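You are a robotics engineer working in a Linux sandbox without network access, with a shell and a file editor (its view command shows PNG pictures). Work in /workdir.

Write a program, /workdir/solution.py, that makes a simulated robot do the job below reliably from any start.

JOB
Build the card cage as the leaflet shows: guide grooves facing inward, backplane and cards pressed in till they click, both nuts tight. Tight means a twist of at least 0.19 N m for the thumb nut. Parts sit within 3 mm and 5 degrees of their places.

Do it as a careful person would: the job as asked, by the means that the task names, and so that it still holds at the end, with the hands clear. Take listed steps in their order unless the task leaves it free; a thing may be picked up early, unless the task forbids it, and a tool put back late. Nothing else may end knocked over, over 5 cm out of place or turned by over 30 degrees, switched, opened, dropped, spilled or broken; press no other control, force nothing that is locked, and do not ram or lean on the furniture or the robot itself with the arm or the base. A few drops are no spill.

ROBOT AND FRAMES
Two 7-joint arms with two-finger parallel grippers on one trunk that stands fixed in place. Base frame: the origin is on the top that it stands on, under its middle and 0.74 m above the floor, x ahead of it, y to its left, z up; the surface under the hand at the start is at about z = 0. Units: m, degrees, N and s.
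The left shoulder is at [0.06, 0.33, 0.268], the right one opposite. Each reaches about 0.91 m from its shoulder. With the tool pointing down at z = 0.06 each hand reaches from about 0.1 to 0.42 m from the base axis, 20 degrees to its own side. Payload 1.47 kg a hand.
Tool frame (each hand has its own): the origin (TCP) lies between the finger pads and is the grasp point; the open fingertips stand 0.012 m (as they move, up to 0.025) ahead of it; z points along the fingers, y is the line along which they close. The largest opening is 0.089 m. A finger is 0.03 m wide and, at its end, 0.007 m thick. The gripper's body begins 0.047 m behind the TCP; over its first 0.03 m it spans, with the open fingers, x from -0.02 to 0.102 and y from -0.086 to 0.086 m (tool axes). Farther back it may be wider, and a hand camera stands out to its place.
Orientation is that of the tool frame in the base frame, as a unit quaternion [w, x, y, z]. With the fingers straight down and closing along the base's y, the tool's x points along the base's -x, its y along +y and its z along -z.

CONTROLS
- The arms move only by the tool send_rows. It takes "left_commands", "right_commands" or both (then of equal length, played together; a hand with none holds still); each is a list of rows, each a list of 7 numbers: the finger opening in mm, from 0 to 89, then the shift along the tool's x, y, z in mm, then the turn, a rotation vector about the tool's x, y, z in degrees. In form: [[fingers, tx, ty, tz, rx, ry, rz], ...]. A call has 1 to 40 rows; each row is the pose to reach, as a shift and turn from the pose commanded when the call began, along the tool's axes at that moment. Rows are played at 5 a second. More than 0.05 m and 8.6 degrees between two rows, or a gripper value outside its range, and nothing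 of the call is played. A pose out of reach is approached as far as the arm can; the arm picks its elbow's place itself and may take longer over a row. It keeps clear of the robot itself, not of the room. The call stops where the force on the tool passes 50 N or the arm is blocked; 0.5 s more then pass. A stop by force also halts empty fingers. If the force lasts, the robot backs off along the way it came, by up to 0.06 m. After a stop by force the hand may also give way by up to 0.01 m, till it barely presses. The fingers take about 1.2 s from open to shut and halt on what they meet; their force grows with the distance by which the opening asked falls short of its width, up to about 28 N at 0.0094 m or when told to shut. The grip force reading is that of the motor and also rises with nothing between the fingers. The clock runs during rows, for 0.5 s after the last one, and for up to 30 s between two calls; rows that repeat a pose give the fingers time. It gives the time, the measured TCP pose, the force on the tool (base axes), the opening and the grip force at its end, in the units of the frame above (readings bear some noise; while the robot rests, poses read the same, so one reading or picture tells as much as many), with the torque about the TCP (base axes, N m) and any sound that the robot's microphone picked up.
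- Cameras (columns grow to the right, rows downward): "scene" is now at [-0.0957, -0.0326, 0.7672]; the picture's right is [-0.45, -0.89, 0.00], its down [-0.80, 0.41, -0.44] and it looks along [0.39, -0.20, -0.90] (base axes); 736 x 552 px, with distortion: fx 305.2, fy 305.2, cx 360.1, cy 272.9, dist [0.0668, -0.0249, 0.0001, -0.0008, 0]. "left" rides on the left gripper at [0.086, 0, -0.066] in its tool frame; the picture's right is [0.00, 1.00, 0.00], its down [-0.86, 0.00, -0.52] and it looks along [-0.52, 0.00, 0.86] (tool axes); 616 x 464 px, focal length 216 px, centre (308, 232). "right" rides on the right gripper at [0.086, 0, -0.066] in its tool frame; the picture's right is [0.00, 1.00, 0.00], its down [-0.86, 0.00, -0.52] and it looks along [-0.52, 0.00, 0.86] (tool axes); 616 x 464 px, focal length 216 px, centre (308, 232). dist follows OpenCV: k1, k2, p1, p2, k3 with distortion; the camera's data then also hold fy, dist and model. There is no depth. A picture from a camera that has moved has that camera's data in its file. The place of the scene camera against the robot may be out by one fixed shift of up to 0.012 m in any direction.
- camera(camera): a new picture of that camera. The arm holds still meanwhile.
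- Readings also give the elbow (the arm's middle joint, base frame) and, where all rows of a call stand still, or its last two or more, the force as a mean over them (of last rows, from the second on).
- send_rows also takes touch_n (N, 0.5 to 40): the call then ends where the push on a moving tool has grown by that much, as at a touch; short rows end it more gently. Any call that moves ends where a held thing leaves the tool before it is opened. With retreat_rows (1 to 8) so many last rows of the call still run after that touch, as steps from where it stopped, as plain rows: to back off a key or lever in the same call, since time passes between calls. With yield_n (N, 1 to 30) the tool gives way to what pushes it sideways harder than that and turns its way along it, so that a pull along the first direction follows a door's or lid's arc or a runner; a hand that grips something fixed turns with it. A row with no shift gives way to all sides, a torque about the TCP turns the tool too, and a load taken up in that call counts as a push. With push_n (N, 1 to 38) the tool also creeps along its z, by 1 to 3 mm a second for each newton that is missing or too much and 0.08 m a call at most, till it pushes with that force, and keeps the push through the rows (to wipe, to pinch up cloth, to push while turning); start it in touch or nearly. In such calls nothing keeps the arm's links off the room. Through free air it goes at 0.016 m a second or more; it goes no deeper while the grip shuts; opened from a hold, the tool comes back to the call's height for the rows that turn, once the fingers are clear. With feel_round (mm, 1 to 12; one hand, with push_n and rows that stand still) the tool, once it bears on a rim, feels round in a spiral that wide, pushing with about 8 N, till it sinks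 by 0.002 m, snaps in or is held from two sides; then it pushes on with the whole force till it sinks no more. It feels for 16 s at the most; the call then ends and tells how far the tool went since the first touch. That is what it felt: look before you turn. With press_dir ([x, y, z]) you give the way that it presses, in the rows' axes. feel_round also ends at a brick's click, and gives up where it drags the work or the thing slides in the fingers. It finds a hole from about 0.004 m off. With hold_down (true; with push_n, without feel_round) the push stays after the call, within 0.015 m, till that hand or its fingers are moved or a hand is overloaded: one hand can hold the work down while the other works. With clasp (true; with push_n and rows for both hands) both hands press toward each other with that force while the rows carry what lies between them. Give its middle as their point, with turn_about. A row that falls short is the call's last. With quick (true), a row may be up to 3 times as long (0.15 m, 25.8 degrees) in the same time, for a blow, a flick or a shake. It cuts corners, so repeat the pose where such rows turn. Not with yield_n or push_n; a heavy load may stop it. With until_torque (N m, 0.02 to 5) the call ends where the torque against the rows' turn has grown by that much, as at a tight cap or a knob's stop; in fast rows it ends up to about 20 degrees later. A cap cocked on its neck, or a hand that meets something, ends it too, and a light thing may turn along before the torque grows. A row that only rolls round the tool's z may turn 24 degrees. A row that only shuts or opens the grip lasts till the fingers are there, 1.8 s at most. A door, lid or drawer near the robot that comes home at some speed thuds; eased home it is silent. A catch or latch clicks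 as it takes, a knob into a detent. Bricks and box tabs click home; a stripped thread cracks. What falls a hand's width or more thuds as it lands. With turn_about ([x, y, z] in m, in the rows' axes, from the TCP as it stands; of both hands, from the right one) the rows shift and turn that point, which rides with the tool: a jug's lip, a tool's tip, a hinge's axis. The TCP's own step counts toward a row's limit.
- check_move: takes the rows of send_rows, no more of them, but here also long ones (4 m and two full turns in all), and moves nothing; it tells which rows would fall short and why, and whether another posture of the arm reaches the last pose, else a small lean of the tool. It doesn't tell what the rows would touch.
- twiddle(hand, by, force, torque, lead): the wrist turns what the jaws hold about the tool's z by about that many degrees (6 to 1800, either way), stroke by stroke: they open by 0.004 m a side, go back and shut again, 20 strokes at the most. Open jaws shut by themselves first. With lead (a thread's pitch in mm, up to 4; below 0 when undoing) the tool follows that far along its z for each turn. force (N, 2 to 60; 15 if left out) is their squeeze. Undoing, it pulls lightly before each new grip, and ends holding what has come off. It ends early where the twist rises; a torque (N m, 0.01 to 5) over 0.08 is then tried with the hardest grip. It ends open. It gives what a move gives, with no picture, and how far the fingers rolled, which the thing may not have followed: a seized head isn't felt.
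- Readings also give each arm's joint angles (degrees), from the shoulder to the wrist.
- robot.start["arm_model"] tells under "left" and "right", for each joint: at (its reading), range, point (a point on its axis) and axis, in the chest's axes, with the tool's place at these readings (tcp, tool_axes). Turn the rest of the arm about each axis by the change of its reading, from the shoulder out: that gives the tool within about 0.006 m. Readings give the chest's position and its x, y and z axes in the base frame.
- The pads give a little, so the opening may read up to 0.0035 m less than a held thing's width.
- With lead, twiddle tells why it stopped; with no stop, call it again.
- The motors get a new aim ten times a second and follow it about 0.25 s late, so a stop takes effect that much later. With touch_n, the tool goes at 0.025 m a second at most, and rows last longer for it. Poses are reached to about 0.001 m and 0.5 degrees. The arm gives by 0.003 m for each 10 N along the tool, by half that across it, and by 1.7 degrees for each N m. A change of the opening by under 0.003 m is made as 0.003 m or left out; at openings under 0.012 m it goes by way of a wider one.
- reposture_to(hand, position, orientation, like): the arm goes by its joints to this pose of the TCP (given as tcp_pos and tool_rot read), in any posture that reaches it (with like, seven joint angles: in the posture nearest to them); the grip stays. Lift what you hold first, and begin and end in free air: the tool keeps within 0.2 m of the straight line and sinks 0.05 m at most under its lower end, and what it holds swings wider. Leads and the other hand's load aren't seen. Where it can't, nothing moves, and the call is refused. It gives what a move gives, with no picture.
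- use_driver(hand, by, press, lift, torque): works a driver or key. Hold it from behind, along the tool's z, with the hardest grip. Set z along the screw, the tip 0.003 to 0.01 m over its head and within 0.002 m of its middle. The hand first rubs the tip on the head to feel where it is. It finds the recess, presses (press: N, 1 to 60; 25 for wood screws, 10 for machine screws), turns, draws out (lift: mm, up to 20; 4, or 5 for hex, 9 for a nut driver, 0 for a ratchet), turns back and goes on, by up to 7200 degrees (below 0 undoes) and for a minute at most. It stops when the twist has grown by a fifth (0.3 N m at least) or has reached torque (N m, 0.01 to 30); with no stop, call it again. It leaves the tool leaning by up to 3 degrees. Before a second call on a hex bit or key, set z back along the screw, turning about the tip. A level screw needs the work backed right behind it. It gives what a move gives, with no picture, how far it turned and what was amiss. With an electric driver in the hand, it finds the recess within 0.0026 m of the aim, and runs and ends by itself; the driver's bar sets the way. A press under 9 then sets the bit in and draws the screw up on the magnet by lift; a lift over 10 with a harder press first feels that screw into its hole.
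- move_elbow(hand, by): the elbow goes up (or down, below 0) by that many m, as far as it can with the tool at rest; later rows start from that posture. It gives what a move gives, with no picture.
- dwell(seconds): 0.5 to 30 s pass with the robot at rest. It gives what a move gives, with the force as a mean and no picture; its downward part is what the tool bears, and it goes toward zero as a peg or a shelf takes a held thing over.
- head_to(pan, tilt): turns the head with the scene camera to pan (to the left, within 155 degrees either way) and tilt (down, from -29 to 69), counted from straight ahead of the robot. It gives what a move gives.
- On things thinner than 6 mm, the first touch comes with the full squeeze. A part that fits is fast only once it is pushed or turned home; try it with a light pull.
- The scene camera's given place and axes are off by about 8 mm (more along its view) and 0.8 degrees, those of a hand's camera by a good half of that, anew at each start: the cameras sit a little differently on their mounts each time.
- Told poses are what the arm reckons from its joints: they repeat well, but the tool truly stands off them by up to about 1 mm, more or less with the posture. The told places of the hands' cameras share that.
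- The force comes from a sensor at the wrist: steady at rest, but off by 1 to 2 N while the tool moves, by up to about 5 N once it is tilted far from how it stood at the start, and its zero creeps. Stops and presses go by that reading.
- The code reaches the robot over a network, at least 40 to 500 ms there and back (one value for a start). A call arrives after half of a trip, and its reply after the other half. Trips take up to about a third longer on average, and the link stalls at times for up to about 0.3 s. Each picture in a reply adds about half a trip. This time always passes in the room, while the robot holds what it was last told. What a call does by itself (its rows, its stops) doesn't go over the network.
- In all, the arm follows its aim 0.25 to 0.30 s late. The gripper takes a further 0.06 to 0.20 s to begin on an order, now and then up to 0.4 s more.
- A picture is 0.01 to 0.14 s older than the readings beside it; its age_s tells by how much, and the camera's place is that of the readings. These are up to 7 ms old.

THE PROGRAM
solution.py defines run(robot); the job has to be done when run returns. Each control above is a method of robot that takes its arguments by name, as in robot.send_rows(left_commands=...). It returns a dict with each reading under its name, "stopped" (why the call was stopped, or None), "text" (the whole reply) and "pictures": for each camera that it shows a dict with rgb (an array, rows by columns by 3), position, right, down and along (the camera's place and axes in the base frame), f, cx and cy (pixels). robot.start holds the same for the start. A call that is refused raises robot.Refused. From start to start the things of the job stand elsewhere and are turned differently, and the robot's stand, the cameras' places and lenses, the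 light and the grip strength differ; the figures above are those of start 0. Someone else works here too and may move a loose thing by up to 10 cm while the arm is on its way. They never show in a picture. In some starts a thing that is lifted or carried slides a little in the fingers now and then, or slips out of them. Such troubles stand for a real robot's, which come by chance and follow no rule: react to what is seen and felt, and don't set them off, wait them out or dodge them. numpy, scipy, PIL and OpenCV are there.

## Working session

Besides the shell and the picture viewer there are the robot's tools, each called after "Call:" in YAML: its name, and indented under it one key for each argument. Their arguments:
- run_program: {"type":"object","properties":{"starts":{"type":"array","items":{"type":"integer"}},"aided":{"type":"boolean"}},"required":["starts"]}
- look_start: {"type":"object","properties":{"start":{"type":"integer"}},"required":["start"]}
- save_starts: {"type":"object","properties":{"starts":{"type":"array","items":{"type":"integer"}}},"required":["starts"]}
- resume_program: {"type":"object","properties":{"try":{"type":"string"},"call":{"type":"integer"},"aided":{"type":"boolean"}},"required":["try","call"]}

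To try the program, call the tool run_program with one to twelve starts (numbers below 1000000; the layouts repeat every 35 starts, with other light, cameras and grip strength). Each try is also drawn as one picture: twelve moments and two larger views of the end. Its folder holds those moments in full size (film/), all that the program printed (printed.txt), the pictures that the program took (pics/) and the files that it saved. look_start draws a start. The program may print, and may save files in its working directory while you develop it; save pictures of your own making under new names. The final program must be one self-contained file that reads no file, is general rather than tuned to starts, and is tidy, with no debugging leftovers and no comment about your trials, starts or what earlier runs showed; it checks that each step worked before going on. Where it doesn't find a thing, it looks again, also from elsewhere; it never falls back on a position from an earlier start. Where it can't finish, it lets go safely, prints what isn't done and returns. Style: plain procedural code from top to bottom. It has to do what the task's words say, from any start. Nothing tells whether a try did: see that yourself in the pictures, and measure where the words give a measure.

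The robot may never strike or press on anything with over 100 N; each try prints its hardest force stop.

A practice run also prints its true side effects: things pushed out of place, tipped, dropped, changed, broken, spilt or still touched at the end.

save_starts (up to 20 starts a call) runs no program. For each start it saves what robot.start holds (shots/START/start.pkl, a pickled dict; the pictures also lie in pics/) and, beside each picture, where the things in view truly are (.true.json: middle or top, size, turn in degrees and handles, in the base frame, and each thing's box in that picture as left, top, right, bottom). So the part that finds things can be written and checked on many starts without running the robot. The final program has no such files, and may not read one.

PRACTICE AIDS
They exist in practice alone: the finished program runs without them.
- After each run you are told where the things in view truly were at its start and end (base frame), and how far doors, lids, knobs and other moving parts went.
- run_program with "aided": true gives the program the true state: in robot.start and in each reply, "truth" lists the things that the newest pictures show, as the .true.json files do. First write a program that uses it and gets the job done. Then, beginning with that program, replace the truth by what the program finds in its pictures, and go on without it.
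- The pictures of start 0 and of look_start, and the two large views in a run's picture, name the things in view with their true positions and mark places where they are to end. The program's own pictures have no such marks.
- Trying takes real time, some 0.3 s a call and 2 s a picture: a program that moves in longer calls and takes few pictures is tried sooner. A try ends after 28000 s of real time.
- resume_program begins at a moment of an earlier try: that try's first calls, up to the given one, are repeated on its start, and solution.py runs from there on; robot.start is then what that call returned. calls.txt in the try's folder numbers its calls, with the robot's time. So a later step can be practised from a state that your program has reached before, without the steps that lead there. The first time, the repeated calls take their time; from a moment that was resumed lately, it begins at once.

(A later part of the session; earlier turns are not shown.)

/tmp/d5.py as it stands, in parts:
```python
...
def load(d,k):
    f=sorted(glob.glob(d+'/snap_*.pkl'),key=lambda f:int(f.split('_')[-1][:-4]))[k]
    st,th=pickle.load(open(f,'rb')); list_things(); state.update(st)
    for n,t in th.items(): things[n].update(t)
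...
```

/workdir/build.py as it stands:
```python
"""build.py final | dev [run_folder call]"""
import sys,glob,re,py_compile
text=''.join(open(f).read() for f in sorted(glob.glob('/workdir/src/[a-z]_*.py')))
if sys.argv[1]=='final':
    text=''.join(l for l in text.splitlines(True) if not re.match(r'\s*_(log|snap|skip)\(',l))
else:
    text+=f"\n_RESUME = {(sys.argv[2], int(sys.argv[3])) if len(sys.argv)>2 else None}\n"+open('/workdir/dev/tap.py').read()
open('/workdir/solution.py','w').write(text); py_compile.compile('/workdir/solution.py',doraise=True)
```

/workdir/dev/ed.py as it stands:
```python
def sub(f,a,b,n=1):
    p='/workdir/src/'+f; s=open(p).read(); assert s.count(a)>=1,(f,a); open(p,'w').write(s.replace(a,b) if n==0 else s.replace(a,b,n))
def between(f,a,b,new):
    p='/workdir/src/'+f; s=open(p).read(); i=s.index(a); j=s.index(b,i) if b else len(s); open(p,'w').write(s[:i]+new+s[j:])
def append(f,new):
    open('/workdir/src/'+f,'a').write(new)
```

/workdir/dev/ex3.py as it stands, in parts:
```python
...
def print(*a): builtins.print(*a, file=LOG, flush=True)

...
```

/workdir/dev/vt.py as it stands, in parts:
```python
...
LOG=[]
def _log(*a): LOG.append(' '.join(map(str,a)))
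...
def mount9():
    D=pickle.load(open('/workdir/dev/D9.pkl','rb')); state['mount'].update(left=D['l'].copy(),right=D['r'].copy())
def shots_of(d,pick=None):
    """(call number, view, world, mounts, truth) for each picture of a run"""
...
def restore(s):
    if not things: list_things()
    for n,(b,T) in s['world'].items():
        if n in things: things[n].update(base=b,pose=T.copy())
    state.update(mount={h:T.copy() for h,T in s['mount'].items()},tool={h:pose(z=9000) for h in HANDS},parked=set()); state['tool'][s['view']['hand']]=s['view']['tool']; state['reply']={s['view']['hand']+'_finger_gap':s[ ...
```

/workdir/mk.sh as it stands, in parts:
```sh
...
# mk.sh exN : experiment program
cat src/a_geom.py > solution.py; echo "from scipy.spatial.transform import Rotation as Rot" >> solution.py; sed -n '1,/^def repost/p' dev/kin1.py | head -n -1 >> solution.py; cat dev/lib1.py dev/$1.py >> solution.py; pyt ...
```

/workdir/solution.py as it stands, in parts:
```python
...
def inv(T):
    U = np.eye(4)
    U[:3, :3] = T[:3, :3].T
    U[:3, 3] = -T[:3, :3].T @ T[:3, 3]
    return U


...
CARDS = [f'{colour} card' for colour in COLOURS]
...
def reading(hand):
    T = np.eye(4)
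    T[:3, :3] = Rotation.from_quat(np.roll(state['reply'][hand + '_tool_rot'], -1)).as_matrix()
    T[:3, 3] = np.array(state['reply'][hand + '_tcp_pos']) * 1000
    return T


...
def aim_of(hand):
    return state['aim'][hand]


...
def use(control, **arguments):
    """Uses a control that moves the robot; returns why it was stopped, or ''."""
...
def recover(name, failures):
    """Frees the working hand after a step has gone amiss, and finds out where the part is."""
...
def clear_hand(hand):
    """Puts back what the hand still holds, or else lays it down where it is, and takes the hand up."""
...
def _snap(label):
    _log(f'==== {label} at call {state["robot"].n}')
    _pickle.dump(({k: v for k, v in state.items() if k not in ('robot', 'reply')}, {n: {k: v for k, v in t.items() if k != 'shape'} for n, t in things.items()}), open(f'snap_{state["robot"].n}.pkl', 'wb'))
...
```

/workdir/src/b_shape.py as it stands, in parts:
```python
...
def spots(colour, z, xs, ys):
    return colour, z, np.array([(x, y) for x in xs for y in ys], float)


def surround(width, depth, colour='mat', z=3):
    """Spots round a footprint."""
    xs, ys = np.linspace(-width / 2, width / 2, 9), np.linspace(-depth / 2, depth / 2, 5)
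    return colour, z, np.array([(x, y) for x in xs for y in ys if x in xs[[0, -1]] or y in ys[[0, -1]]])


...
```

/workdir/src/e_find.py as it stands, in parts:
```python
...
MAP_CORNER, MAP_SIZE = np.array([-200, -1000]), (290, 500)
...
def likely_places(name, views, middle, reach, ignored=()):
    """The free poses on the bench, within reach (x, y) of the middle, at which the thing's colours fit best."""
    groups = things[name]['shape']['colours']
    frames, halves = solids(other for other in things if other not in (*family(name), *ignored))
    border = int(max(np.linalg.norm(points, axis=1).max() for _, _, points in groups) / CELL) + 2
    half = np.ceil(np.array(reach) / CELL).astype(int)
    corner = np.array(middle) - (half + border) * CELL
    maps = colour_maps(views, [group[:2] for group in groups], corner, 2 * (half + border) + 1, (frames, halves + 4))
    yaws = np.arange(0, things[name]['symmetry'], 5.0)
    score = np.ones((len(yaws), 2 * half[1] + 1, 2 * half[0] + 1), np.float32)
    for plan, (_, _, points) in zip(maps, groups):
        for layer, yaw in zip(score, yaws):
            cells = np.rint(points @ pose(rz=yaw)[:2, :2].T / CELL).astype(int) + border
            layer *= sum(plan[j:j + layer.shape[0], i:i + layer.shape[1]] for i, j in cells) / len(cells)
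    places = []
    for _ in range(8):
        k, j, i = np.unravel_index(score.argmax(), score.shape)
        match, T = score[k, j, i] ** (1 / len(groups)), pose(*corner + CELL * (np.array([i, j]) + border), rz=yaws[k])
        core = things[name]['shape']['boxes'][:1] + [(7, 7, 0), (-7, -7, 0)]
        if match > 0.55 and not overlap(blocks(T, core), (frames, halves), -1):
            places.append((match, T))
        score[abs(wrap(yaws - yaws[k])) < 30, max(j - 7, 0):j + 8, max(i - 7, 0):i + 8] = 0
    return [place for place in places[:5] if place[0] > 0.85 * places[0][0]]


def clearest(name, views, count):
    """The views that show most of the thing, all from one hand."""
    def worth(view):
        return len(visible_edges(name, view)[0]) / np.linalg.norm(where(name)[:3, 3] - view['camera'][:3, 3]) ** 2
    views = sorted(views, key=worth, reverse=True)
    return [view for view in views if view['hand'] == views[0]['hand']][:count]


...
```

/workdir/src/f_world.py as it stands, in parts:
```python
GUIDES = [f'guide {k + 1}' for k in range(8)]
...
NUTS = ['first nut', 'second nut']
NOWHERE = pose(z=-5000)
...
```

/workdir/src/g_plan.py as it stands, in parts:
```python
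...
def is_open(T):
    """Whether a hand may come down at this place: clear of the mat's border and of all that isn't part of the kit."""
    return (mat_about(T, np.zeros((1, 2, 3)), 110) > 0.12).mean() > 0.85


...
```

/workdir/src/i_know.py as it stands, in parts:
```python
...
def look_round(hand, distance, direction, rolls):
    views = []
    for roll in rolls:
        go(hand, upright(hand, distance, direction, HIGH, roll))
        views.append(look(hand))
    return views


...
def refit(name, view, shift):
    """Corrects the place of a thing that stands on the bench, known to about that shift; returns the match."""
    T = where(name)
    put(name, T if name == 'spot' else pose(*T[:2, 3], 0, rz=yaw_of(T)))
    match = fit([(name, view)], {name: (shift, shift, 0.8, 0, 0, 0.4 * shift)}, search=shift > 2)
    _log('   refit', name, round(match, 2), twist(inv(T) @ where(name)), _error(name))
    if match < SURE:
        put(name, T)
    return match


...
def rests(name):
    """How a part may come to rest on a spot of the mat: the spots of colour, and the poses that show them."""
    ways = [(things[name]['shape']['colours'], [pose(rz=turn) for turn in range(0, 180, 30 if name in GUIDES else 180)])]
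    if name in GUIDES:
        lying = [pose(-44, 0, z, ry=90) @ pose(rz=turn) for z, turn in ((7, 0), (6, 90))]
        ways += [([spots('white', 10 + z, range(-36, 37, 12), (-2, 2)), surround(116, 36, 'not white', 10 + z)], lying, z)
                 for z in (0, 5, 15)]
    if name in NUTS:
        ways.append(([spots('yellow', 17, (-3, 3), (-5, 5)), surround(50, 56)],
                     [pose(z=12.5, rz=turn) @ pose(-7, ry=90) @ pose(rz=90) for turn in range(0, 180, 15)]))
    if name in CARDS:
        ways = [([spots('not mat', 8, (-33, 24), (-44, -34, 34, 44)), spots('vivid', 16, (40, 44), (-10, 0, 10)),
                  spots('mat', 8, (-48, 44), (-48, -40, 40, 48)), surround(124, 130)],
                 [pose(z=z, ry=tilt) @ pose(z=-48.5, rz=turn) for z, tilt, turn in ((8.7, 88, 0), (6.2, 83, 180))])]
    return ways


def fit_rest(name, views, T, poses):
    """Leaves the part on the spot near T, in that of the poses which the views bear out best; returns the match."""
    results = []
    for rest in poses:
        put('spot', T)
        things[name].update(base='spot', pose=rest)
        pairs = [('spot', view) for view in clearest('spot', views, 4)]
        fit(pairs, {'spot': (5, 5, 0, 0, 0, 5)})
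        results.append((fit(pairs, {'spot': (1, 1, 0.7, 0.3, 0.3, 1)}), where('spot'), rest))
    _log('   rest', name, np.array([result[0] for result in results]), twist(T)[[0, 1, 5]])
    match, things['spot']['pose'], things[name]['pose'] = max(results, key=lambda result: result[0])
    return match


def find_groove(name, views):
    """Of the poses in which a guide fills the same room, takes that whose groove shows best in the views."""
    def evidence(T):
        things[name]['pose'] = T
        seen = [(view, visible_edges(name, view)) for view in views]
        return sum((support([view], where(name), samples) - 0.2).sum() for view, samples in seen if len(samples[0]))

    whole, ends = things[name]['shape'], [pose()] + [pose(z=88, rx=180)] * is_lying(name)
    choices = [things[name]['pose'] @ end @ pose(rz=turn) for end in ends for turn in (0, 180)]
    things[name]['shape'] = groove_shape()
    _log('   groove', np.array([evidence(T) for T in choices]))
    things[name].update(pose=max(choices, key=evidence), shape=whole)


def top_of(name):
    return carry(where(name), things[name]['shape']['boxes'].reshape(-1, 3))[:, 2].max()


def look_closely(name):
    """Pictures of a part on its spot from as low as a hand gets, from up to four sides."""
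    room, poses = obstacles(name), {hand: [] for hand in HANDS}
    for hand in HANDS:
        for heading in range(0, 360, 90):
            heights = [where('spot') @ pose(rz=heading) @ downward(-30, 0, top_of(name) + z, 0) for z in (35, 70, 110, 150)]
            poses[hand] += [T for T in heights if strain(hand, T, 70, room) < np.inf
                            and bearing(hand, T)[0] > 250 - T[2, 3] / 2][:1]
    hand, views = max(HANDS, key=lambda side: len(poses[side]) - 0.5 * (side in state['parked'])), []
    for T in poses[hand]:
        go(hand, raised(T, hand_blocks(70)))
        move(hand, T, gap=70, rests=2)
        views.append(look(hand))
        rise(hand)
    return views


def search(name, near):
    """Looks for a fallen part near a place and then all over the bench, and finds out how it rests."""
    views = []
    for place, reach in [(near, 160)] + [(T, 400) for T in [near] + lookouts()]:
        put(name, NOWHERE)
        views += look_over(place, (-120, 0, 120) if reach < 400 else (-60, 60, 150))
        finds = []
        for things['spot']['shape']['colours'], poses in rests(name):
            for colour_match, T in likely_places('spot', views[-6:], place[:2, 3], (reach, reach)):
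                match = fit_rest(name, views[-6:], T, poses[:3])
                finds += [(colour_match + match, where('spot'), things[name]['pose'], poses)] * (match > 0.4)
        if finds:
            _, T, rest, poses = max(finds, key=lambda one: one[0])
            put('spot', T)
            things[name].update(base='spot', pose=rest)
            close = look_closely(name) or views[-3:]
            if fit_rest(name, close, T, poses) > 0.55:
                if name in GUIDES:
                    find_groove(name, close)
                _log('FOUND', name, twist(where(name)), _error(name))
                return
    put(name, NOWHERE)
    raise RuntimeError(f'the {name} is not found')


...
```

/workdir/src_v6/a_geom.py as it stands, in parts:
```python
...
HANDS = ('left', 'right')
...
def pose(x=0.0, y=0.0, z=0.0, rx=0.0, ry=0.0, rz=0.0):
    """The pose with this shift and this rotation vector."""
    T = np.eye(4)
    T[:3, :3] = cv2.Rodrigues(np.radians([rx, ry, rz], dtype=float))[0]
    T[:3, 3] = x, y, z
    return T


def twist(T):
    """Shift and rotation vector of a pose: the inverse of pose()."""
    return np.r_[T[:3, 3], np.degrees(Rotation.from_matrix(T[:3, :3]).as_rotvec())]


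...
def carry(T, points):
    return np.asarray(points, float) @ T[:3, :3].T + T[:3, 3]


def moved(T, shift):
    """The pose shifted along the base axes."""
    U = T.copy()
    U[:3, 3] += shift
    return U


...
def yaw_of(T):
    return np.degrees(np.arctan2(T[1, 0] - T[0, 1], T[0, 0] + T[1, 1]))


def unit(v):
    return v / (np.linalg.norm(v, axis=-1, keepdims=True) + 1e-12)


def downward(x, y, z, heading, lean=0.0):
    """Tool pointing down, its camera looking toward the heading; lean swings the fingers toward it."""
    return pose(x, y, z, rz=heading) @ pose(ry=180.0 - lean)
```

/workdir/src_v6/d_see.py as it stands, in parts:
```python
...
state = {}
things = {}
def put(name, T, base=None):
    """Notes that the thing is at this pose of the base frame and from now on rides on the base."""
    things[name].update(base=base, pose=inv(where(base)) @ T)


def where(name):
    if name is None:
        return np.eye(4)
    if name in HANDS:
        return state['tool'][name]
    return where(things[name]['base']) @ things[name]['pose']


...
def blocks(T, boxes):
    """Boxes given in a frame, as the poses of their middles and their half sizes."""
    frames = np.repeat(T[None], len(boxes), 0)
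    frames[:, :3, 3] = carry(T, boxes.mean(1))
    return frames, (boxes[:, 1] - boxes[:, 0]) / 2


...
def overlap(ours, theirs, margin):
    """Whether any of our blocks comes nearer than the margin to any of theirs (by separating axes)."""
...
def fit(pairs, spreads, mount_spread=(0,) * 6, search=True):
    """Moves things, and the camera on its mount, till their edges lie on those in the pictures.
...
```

```bash
cd /workdir && cat > /tmp/e.py <<'E'
import sys; sys.path.insert(0,'/workdir/dev')
from ed import *
sub('a_geom.py','''def unit(v):''','''def flat(T):
    """The level pose on the bench right under this one."""
    return pose(*T[:2, 3], 0, rz=yaw_of(T))


def unit(v):''')
sub('i_know.py',"T if name == 'spot' else pose(*T[:2, 3], 0, rz=yaw_of(T))","T if name == 'spot' else flat(T)")
between('i_know.py',"        lying = [pose(-44, 0, z, ry=90)","    if name in NUTS:\n        ways.append",'''        ways.append(([spots('white', 14, range(-36, 37, 12), (-2, 2)), surround(116, 40, 'not white')],
                     [pose(-44, 0, z, ry=90) @ pose(rz=turn) for z, turn in ((7, 0), (6, 90))]))
''')
sub('b_shape.py',"colour='mat', z=3):","colour='mat'):")
sub('b_shape.py',"return colour, z, np.array([(x, y) for x in xs for y in ys if","return colour, 3, np.array([(x, y) for x in xs for y in ys if")
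between('i_know.py','def fit_rest(','def find_groove(','''def fit_rest(name, views, T, poses):
    """Leaves the part on the spot near T, in that of the poses which the views bear out best; returns the match.

    The spot is flat on the mat unless the part clearly rests on something.
    """
    results = []
    for rest in poses:
        for start, loose in ((flat(T), 0), (moved(T, (0, 0, max(7 - T[2, 3], 0))), 1)):
            put('spot', start)
            things[name].update(base='spot', pose=rest)
            pairs = [('spot', view) for view in clearest('spot', views, 4)]
            fit(pairs, {'spot': (5, 5, 7 * loose, 2 * loose, 5 * loose, 5)})
            match = fit(pairs, {'spot': (1, 1, 0.7 + loose, 0.3 + loose, 0.3 + loose, 1)})
            results.append((match - 0.08 * loose, where('spot'), rest))
    _log('   rest', name, np.array([result[0] for result in results]), twist(T)[[0, 1, 5]])
    match, things['spot']['pose'], things[name]['pose'] = max(results, key=lambda result: result[0])
    return match


''')
sub('i_know.py',"heights = [where('spot') @ pose(rz=heading) @ downward(-30, 0, top_of(name) + z, 0) for z in (35, 70, 110, 150)]",
 "side = flat(where('spot')) @ pose(rz=heading)\n            heights = [side @ downward(-30, 0, top_of(name) + z, 0) for z in (35, 70, 110, 150)]")
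sub('i_know.py','''            for colour_match, T in likely_places('spot', views[-6:], place[:2, 3], (reach, reach)):
                match = fit_rest(name, views[-6:], T, poses[:3])
''','''            for colour_match, T in likely_places('spot', views[-6:], place[:2, 3], (reach, reach), ground):
                match = fit_rest(name, views[-6:], T, poses[:3])
''')
sub('i_know.py','''    views = []
    for place, reach in [(near, 160)]''','''    views, ground = [], ['holder'] * (name in GUIDES + NUTS)
    for place, reach in [(near, 160)]''')
sub('e_find.py','''        if match > 0.55 and not overlap(blocks(T, core), (frames, halves), -1):
''','''        if match > 0.55 and not overlap(blocks(T, core), (frames, halves), -1) and (name != 'spot' or is_open(T)):
''')
E
python3 /tmp/e.py; cat > /tmp/a.py <<'E'
import sys; sys.path.insert(0,'/workdir/dev')
from vt import *
np.set_printoptions(precision=2,suppress=True,linewidth=200)
d='/workdir/runs/030_start68'
S=shots_of(d,lambda k,r:112<k<125); restore(S[0])
st,th=pickle.load(open(d+'/snap_90.pkl','rb')); m=np.zeros(MAP_SIZE[::-1],np.float32); m[75:425,25:225]=st['mat']; state['mat']=m
state['parked']=set(); state['tool']={h:pose(z=9000) for h in HANDS}
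name='guide 3'; V=[s['view'] for s in S[:3]]; put(name,NOWHERE)
for things['spot']['shape']['colours'],poses in rests(name):
    for cm,T in likely_places('spot',V,(361,381),(160,160),['holder']):
        t=time.time(); m=fit_rest(name,V,T,poses[:3]); print(round(cm,2),twist(T)[[0,1,5]],round(m,2),twist(where('spot')),carry(where(name),(0,0,44)),LOG[-1][:90],round(time.time()-t,1))
E
python3 /tmp/a.py
```

```text
0.6 [369. 321.  85.] 0.18 [382.09 308.3    0.02   0.01   0.02  84.24] [382.1  308.31  44.02]    rest guide 3 [0.16 0.15 0.18 0.11 0.11 0.08] [369. 321.  85.] 0.4
0.6 [369. 321. -95.] 0.2 [375.01 331.11  -0.04   0.08  -0.04 -94.45] [374.95 331.1   43.96]    rest guide 3 [0.2  0.16 0.19 0.09 0.18 0.08] [369. 321. -95.] 0.3
0.6 [365. 349. 125.] 0.26 [375.59 344.88   9.49 -11.04   2.18 123.67] [370.14 349.31  52.92]    rest guide 3 [0.15 0.18 0.17 0.07 0.2  0.26] [365. 349. 125.] 0.3
0.6 [365. 349. -55.] 0.21 [372.08 352.35  -0.09  -0.11  -0.08 -54.77] [372.06 352.46  43.91]    rest guide 3 [0.2  0.12 0.16 0.09 0.21 0.07] [365. 349. -55.] 0.3
0.59 [365. 349.  45.] 0.26 [375.76 354.79   5.39   1.02  -8.66  43.56] [370.04 351.68  48.9 ]    rest guide 3 [0.14 0.15 0.2  0.23 0.17 0.26] [365. 349.  45.] 0.3
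0.96 [373. 365. -85.] 0.88 [374.71 362.62   8.2   -0.76   0.78 -85.96] [374.82 362.62  14.2 ]    rest guide 3 [0.52 0.8  0.67 0.88] [373. 365. -85.] 0.2
0.96 [373. 365.  95.] 0.84 [374.63 363.6    8.23   1.06   0.57  94.06] [374.74 363.57  14.23]    rest guide 3 [0.63 0.74 0.75 0.84] [373. 365.  95.] 0.2
```

```bash
cd /workdir && cat > dev/exp_drop3.py <<'E'


# ---- experiment: the robot's hand is opened early in transit, as a stand-in for a slip
_DROPS = {'guide 1': 0, 'guide 3': 0, 'guide 5': 0, 'guide 8': 0, 'bar': 0, 'first nut': 0}
_place = place
def place(hand, name):
    if name not in _DROPS:
        return _place(hand, name)
    _DROPS.pop(name); rng = np.random.default_rng(len(_DROPS) + int(state['home'][0]) + int(abs(state['home'][1])))
    U = aim_of(hand); d = where('cage')[:3, 3] - U[:3, 3]; d[2] = 0; d = unit(d) * rng.uniform(8, 25); k0 = rng.integers(0, 4)
    rows = [[0.0 if k < k0 else state['way']['width'] + 20, *twist(inv(U) @ moved(U, d * (k + 1)) @ pose(rz=rng.uniform(3, 4) * (k + 1))).tolist()] for k in range(k0 + 3)]
    use('send_rows', **{hand + '_commands': rows}); state['aim'][hand] = reading(hand); state['gap'][hand] = rows[-1][0]
    _log('DROPPED', name, U[:2, 3], d * k0)
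    raise RuntimeError('dropped for the experiment')
def attempt(step, name):
    if name in CARDS or name == 'second nut' and step is install: return True
    _snap(name) if step is install else 0
    for failures in range(4):
        try:
            if failures: recover(name, failures)
            step(name); return True
        except RuntimeError as trouble:
            print(f'{name}: {str(trouble)[:50]}') if 'experiment' not in str(trouble) else 0; _log('TROUBLE', name, trouble)
            if 'no hand' in str(trouble) or 'not found' in str(trouble): break
    for h in set(HANDS) - state['parked']: clear_hand(h)
    if things[name]['base'] == 'spot': put(name, where(name))
    print('GAVE UP', name)
    return name != 'backplane'
E
python3 build.py dev && cat dev/exp_drop3.py >> solution.py && python3 -m py_compile solution.py
```

```text
(no output)
```

Call:
run_program:
  starts: [33,1,4,23,31,2]
  aided: true

```text
start 33: the program ran to its end; ended at 1384 s after 628 calls; force stops 0; side effects: none; picture: runs/031_start33/film.png
truly, at the start (base frame, m): cage chassis middle [0.35, 0.204, 0.064], turned 125.0 degrees; card guide middle [0.349, 0.505, 0.048], turned 90.0 degrees; card guide middle [0.349, 0.465, 0.048], turned 90.0 degrees; card guide middle [0.349, 0.425, 0.048], turned 90.0 degrees; card guide middle [0.349, 0.385, 0.048], turned 90.0 degrees; card guide middle [0.401, 0.505, 0.048], turned -90.0 degrees; card guide middle [0.401, 0.465, 0.048], turned -90.0 degrees; card guide middle [0.401, 0.425, 0.048], turned -90.0 degrees; card guide middle [0.401, 0.385, 0.048], turned -90.0 degrees; hold-down bar middle [0.179, -0.199, 0.006], turned -23.0 degrees; backplane middle [0.348, 0.643, 0.008], turned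 37.0 degrees; red card middle [0.345, -0.072, 0.053], turned -90.0 degrees; green card middle [0.345, 0.016, 0.053], turned -90.0 degrees; blue card middle [0.345, -0.116, 0.053], turned -90.0 degrees; yellow card middle [0.345, -0.028, 0.053], turned -90.0 degrees; thumb nut middle [0.084, 0.149, 0.007], turned 134.0 degrees
truly, at the end (base frame, m): cage chassis middle [0.35, 0.204, 0.064], turned 125.0 degrees; card guide middle [0.319, 0.158, 0.053], turned 125.0 degrees; card guide middle [0.315, 0.431, 0.006], turned -10.0 degrees; card guide middle [0.342, 0.125, 0.053], turned 125.0 degrees; card guide middle [0.402, 0.334, 0.006], turned 81.0 degrees; card guide middle [0.296, 0.191, 0.053], turned 124.0 degrees; card guide middle [0.273, 0.223, 0.053], turned 125.0 degrees; card guide middle [0.358, 0.283, 0.053], turned -55.0 degrees; card guide middle [0.381, 0.25, 0.053], turned -55.0 degrees; hold-down bar middle [0.326, 0.187, 0.109], turned -55.0 degrees; backplane middle [0.35, 0.204, 0.022], turned 125.0 degrees; red card middle [0.345, -0.072, 0.053], turned -90.0 degrees; green card middle [0.345, 0.016, 0.053], turned -90.0 degrees; blue card middle [0.345, -0.116, 0.053], turned -90.0 degrees; yellow card middle [0.345, -0.028, 0.053], turned -90.0 degrees; thumb nut middle [0.084, 0.149, 0.007], turned 134.0 degrees
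guide 1: no hand can get at the guide 1
GAVE UP guide 1
guide 3: no hand can bring the guide 3 to its seat
GAVE UP guide 3
guide 6: the guide 6 is not where it was
guide 6: the guide 6 is not where it was
the cage is built

start 1: the program ran to its end; ended at 1479 s after 812 calls; force stops 0; side effects: none; picture: runs/031_start1/film.png
truly, at the start (base frame, m): cage chassis middle [0.308, 0.248, 0.064], turned -6.0 degrees; card guide middle [0.349, 0.555, 0.048], turned 90.0 degrees; card guide middle [0.349, 0.515, 0.048], turned 90.0 degrees; card guide middle [0.349, 0.475, 0.048], turned 90.0 degrees; card guide middle [0.349, 0.435, 0.048], turned 90.0 degrees; card guide middle [0.401, 0.555, 0.048], turned -90.0 degrees; card guide middle [0.401, 0.515, 0.048], turned -90.0 degrees; card guide middle [0.401, 0.475, 0.048], turned -90.0 degrees; card guide middle [0.401, 0.435, 0.048], turned -90.0 degrees; hold-down bar middle [0.289, -0.246, 0.006], turned 179.0 degrees; backplane middle [0.17, 0.558, 0.008], turned -130.0 degrees; red card middle [0.345, -0.022, 0.053], turned -90.0 degrees; green card middle [0.345, 0.066, 0.053], turned -90.0 degrees; blue card middle [0.345, -0.066, 0.053], turned -90.0 degrees; yellow card middle [0.345, 0.022, 0.053], turned -90.0 degrees; thumb nut middle [0.111, 0.012, 0.007], turned 95.0 degrees
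truly, at the end (base frame, m): 
guide 3: reposture_to was refused: it found no way there; n
guide 3: reposture_to was refused: it found no way there; n
guide 3: reposture_to was refused: it found no way there; n
GAVE UP guide 3
guide 5: the guide 5 is not found
GAVE UP guide 5
guide 6: the fingers met something at the guide 6
guide 6: the fingers met something at the guide 6
guide 6: the fingers met something at the guide 6
guide 6: the fingers met something at the guide 6
GAVE UP guide 6
guide 7: the fingers met something at the guide 7
guide 7: the fingers met something at the guide 7
guide 7: the fingers met something at the guide 7
guide 7: the fingers met something at the guide 7
GAVE UP guide 7
guide 8: no hand can get at the guide 8
GAVE UP guide 8
bar: stopped in row 6 (left hand): the held thing left 
bar: the bar is not found
GAVE UP bar
first nut: no hand can get at the first nut
GAVE UP first nut
the cage is built

start 4: the program ran to its end; ended at 1706 s after 781 calls; force stops 0; side effects: none; picture: runs/031_start4/film.png
truly, at the start (base frame, m): cage chassis middle [0.315, 0.162, 0.064], turned -94.0 degrees; card guide middle [0.349, 0.455, 0.048], turned 90.0 degrees; card guide middle [0.349, 0.415, 0.048], turned 90.0 degrees; card guide middle [0.349, 0.375, 0.048], turned 90.0 degrees; card guide middle [0.349, 0.335, 0.048], turned 90.0 degrees; card guide middle [0.401, 0.455, 0.048], turned -90.0 degrees; card guide middle [0.401, 0.415, 0.048], turned -90.0 degrees; card guide middle [0.401, 0.375, 0.048], turned -90.0 degrees; card guide middle [0.401, 0.335, 0.048], turned -90.0 degrees; hold-down bar middle [0.113, -0.149, 0.006], turned 116.0 degrees; backplane middle [0.173, 0.223, 0.008], turned -94.0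 degrees; red card middle [0.345, -0.122, 0.053], turned -90.0 degrees; green card middle [0.345, -0.034, 0.053], turned -90.0 degrees; blue card middle [0.345, -0.166, 0.053], turned -90.0 degrees; yellow card middle [0.345, -0.078, 0.053], turned -90.0 degrees; thumb nut middle [0.216, -0.221, 0.007], turned -103.0 degrees
truly, at the end (base frame, m): cage chassis middle [0.315, 0.162, 0.064], turned -94.0 degrees; card guide middle [0.368, 0.178, 0.053], turned -95.0 degrees; card guide middle [0.326, 0.347, 0.007], turned -169.0 degrees; card guide middle [0.371, 0.218, 0.053], turned -94.0 degrees; card guide middle [0.306, 0.322, 0.007], turned 19.0 degrees; card guide middle [0.22, -0.03, 0.006], turned -180.0 degrees; card guide middle [0.365, 0.138, 0.053], turned -94.0 degrees; card guide middle [0.363, 0.098, 0.053], turned -94.0 degrees; card guide middle [0.259, 0.105, 0.053], turned 86.0 degrees; hold-down bar middle [0.344, 0.16, 0.109], turned -94.0 degrees; backplane middle [0.315, 0.162, 0.022], turned -94.0 degrees; red card middle [0.345, -0.122, 0.053], turned -90.0 degrees; green card middle [0.345, -0.034, 0.053], turned -90.0 degrees; blue card middle [0.345, -0.166, 0.053], turned -90.0 degrees; yellow card middle [0.345, -0.078, 0.053], turned -90.0 degrees; thumb nut middle [0.216, -0.221, 0.007], turned -103.0 degrees
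backplane: the backplane is not where it was
guide 1: no hand can get at the guide 1
GAVE UP guide 1
guide 3: no hand can get at the guide 3
GAVE UP guide 3
guide 5: reposture_to was refused: it found no way there; n
guide 5: reposture_to was refused: it found no way there; n
guide 5: reposture_to was refused: it found no way there; n
GAVE UP guide 5
guide 6: the guide 6 is not where it was
guide 8: the guide 8 does not rest as it was put down
the cage is built

start 23: the program ran to its end; ended at 1129 s after 613 calls; force stops 0; side effects: none; picture: runs/031_start23/film.png
truly, at the start (base frame, m): cage chassis middle [0.339, 0.024, 0.064], turned 16.0 degrees; card guide middle [0.349, 0.355, 0.048], turned 90.0 degrees; card guide middle [0.349, 0.315, 0.048], turned 90.0 degrees; card guide middle [0.349, 0.275, 0.048], turned 90.0 degrees; card guide middle [0.349, 0.235, 0.048], turned 90.0 degrees; card guide middle [0.401, 0.355, 0.048], turned -90.0 degrees; card guide middle [0.401, 0.315, 0.048], turned -90.0 degrees; card guide middle [0.401, 0.275, 0.048], turned -90.0 degrees; card guide middle [0.401, 0.235, 0.048], turned -90.0 degrees; hold-down bar middle [0.215, -0.234, 0.006], turned -85.0 degrees; backplane middle [0.077, 0.173, 0.008], turned -158.0 degrees; red card middle [0.345, -0.222, 0.053], turned -90.0 degrees; green card middle [0.345, -0.134, 0.053], turned -90.0 degrees; blue card middle [0.345, -0.266, 0.053], turned -90.0 degrees; yellow card middle [0.345, -0.178, 0.053], turned -90.0 degrees; thumb nut middle [0.504, -0.356, 0.007], turned 167.0 degrees
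truly, at the end (base frame, m): cage chassis middle [0.339, 0.024, 0.064], turned 16.0 degrees; card guide middle [0.305, 0.068, 0.053], turned 16.0 degrees; card guide middle [0.366, 0.214, 0.01], turned 0.0 degrees; card guide middle [0.267, 0.057, 0.053], turned 16.0 degrees; card guide middle [0.386, 0.236, 0.011], turned 3.0 degrees; card guide middle [0.371, 0.272, 0.019], turned 173.0 degrees; card guide middle [0.344, 0.079, 0.053], turned 16.0 degrees; card guide middle [0.382, 0.09, 0.053], turned 16.0 degrees; card guide middle [0.41, -0.01, 0.053], turned -164.0 degrees; hold-down bar middle [0.331, 0.053, 0.109], turned 16.0 degrees; backplane middle [0.339, 0.024, 0.022], turned 16.0 degrees; red card middle [0.345, -0.222, 0.053], turned -90.0 degrees; green card middle [0.345, -0.134, 0.053], turned -90.0 degrees; blue card middle [0.345, -0.266, 0.053], turned -90.0 degrees; yellow card middle [0.345, -0.178, 0.053], turned -90.0 degrees; thumb nut middle [0.504, -0.356, 0.007], turned 167.0 degrees
backplane: the backplane is not where it was
guide 1: no hand can get at the guide 1
GAVE UP guide 1
guide 3: no hand can get at the guide 3
GAVE UP guide 3
guide 5: no hand can get at the guide 5
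GAVE UP guide 5
first nut: the first nut is not found
GAVE UP first nut
the cage is built

start 31: the program ran to its end; ended at 1303 s after 694 calls; force stops 0; side effects: none; picture: runs/031_start31/film.png
truly, at the start (base frame, m): cage chassis middle [0.319, -0.413, 0.064], turned -85.0 degrees; card guide middle [0.208, 0.003, 0.048], turned 135.0 degrees; card guide middle [0.236, -0.025, 0.048], turned 135.0 degrees; card guide middle [0.264, -0.054, 0.048], turned 135.0 degrees; card guide middle [0.293, -0.082, 0.048], turned 135.0 degrees; card guide middle [0.245, 0.04, 0.048], turned -45.0 degrees; card guide middle [0.273, 0.011, 0.048], turned -45.0 degrees; card guide middle [0.301, -0.017, 0.048], turned -45.0 degrees; card guide middle [0.33, -0.045, 0.048], turned -45.0 degrees; hold-down bar middle [0.668, -0.61, 0.006], turned -36.0 degrees; backplane middle [0.178, -0.201, 0.008], turned -106.0 degrees; red card middle [0.613, -0.408, 0.053], turned -45.0 degrees; green card middle [0.551, -0.346, 0.053], turned -45.0 degrees; blue card middle [0.644, -0.439, 0.053], turned -45.0 degrees; yellow card middle [0.582, -0.377, 0.053], turned -45.0 degrees; thumb nut middle [0.521, -0.485, 0.007], turned 153.0 degrees
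truly, at the end (base frame, m): cage chassis middle [0.319, -0.413, 0.064], turned -85.0 degrees; card guide middle [0.376, -0.468, 0.053], turned -85.0 degrees; card guide middle [0.373, -0.428, 0.053], turned -86.0 degrees; card guide middle [0.369, -0.389, 0.053], turned -85.0 degrees; card guide middle [0.366, -0.349, 0.053], turned -85.0 degrees; card guide middle [0.254, -0.009, 0.048], turned -50.0 degrees; card guide middle [0.273, -0.477, 0.053], turned 95.0 degrees; card guide middle [0.269, -0.437, 0.053], turned 95.0 degrees; card guide middle [0.266, -0.397, 0.053], turned -86.0 degrees; hold-down bar middle [0.35, -0.41, 0.109], turned -85.0 degrees; backplane middle [0.319, -0.413, 0.022], turned -85.0 degrees; red card middle [0.613, -0.408, 0.053], turned -45.0 degrees; green card middle [0.551, -0.346, 0.053], turned -45.0 degrees; blue card middle [0.644, -0.439, 0.053], turned -45.0 degrees; yellow card middle [0.582, -0.377, 0.053], turned -45.0 degrees; thumb nut middle [0.34, -0.307, 0.122], turned 173.0 degrees
guide 5: the guide 5 is not found
GAVE UP guide 5
the cage is built

start 2: the program ran to its end; ended at 1338 s after 760 calls; force stops 0; side effects: none; picture: runs/031_start2/film.png
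truly, at the start (base frame, m): cage chassis middle [0.223, -0.367, 0.064], turned 84.0 degrees; card guide middle [0.349, -0.045, 0.048], turned 90.0 degrees; card guide middle [0.349, -0.085, 0.048], turned 90.0 degrees; card guide middle [0.349, -0.125, 0.048], turned 90.0 degrees; card guide middle [0.349, -0.165, 0.048], turned 90.0 degrees; card guide middle [0.401, -0.045, 0.048], turned -90.0 degrees; card guide middle [0.401, -0.085, 0.048], turned -90.0 degrees; card guide middle [0.401, -0.125, 0.048], turned -90.0 degrees; card guide middle [0.401, -0.165, 0.048], turned -90.0 degrees; hold-down bar middle [0.134, -0.665, 0.006], turned 175.0 degrees; backplane middle [0.147, -0.117, 0.008], turned -40.0 degrees; red card middle [0.345, -0.622, 0.053], turned -90.0 degrees; blue card middle [0.345, -0.666, 0.053], turned -90.0 degrees; yellow card middle [0.345, -0.578, 0.053], turned -90.0 degrees; thumb nut middle [0.464, -0.669, 0.007], turned 177.0 degrees; thumb nut middle [0.145, -0.829, 0.007], turned -92.0 degrees
truly, at the end (base frame, m): cage chassis middle [0.223, -0.367, 0.064], turned 84.0 degrees; card guide middle [0.178, -0.303, 0.053], turned 84.0 degrees; card guide middle [0.173, -0.342, 0.053], turned 84.0 degrees; card guide middle [0.281, -0.313, 0.053], turned -96.0 degrees; card guide middle [0.273, -0.393, 0.053], turned -96.0 degrees; card guide middle [0.268, -0.433, 0.053], turned -95.0 degrees; backplane middle [0.223, -0.367, 0.022], turned 84.0 degrees; red card middle [0.345, -0.622, 0.053], turned -90.0 degrees; green card middle [0.345, -0.534, 0.053], turned -90.0 degrees; blue card middle [0.345, -0.666, 0.053], turned -90.0 degrees; yellow card middle [0.345, -0.578, 0.053], turned -90.0 degrees; thumb nut middle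 [0.453, -0.801, 0.013], turned 73.0 degrees; thumb nut middle [0.145, -0.829, 0.007], turned -92.0 degrees; polyimide tape roll middle [0.69, -0.95, 0.01], turned -87.0 degrees
first nut: no hand can bring the first nut to its seat
GAVE UP first nut
the cage is built
```

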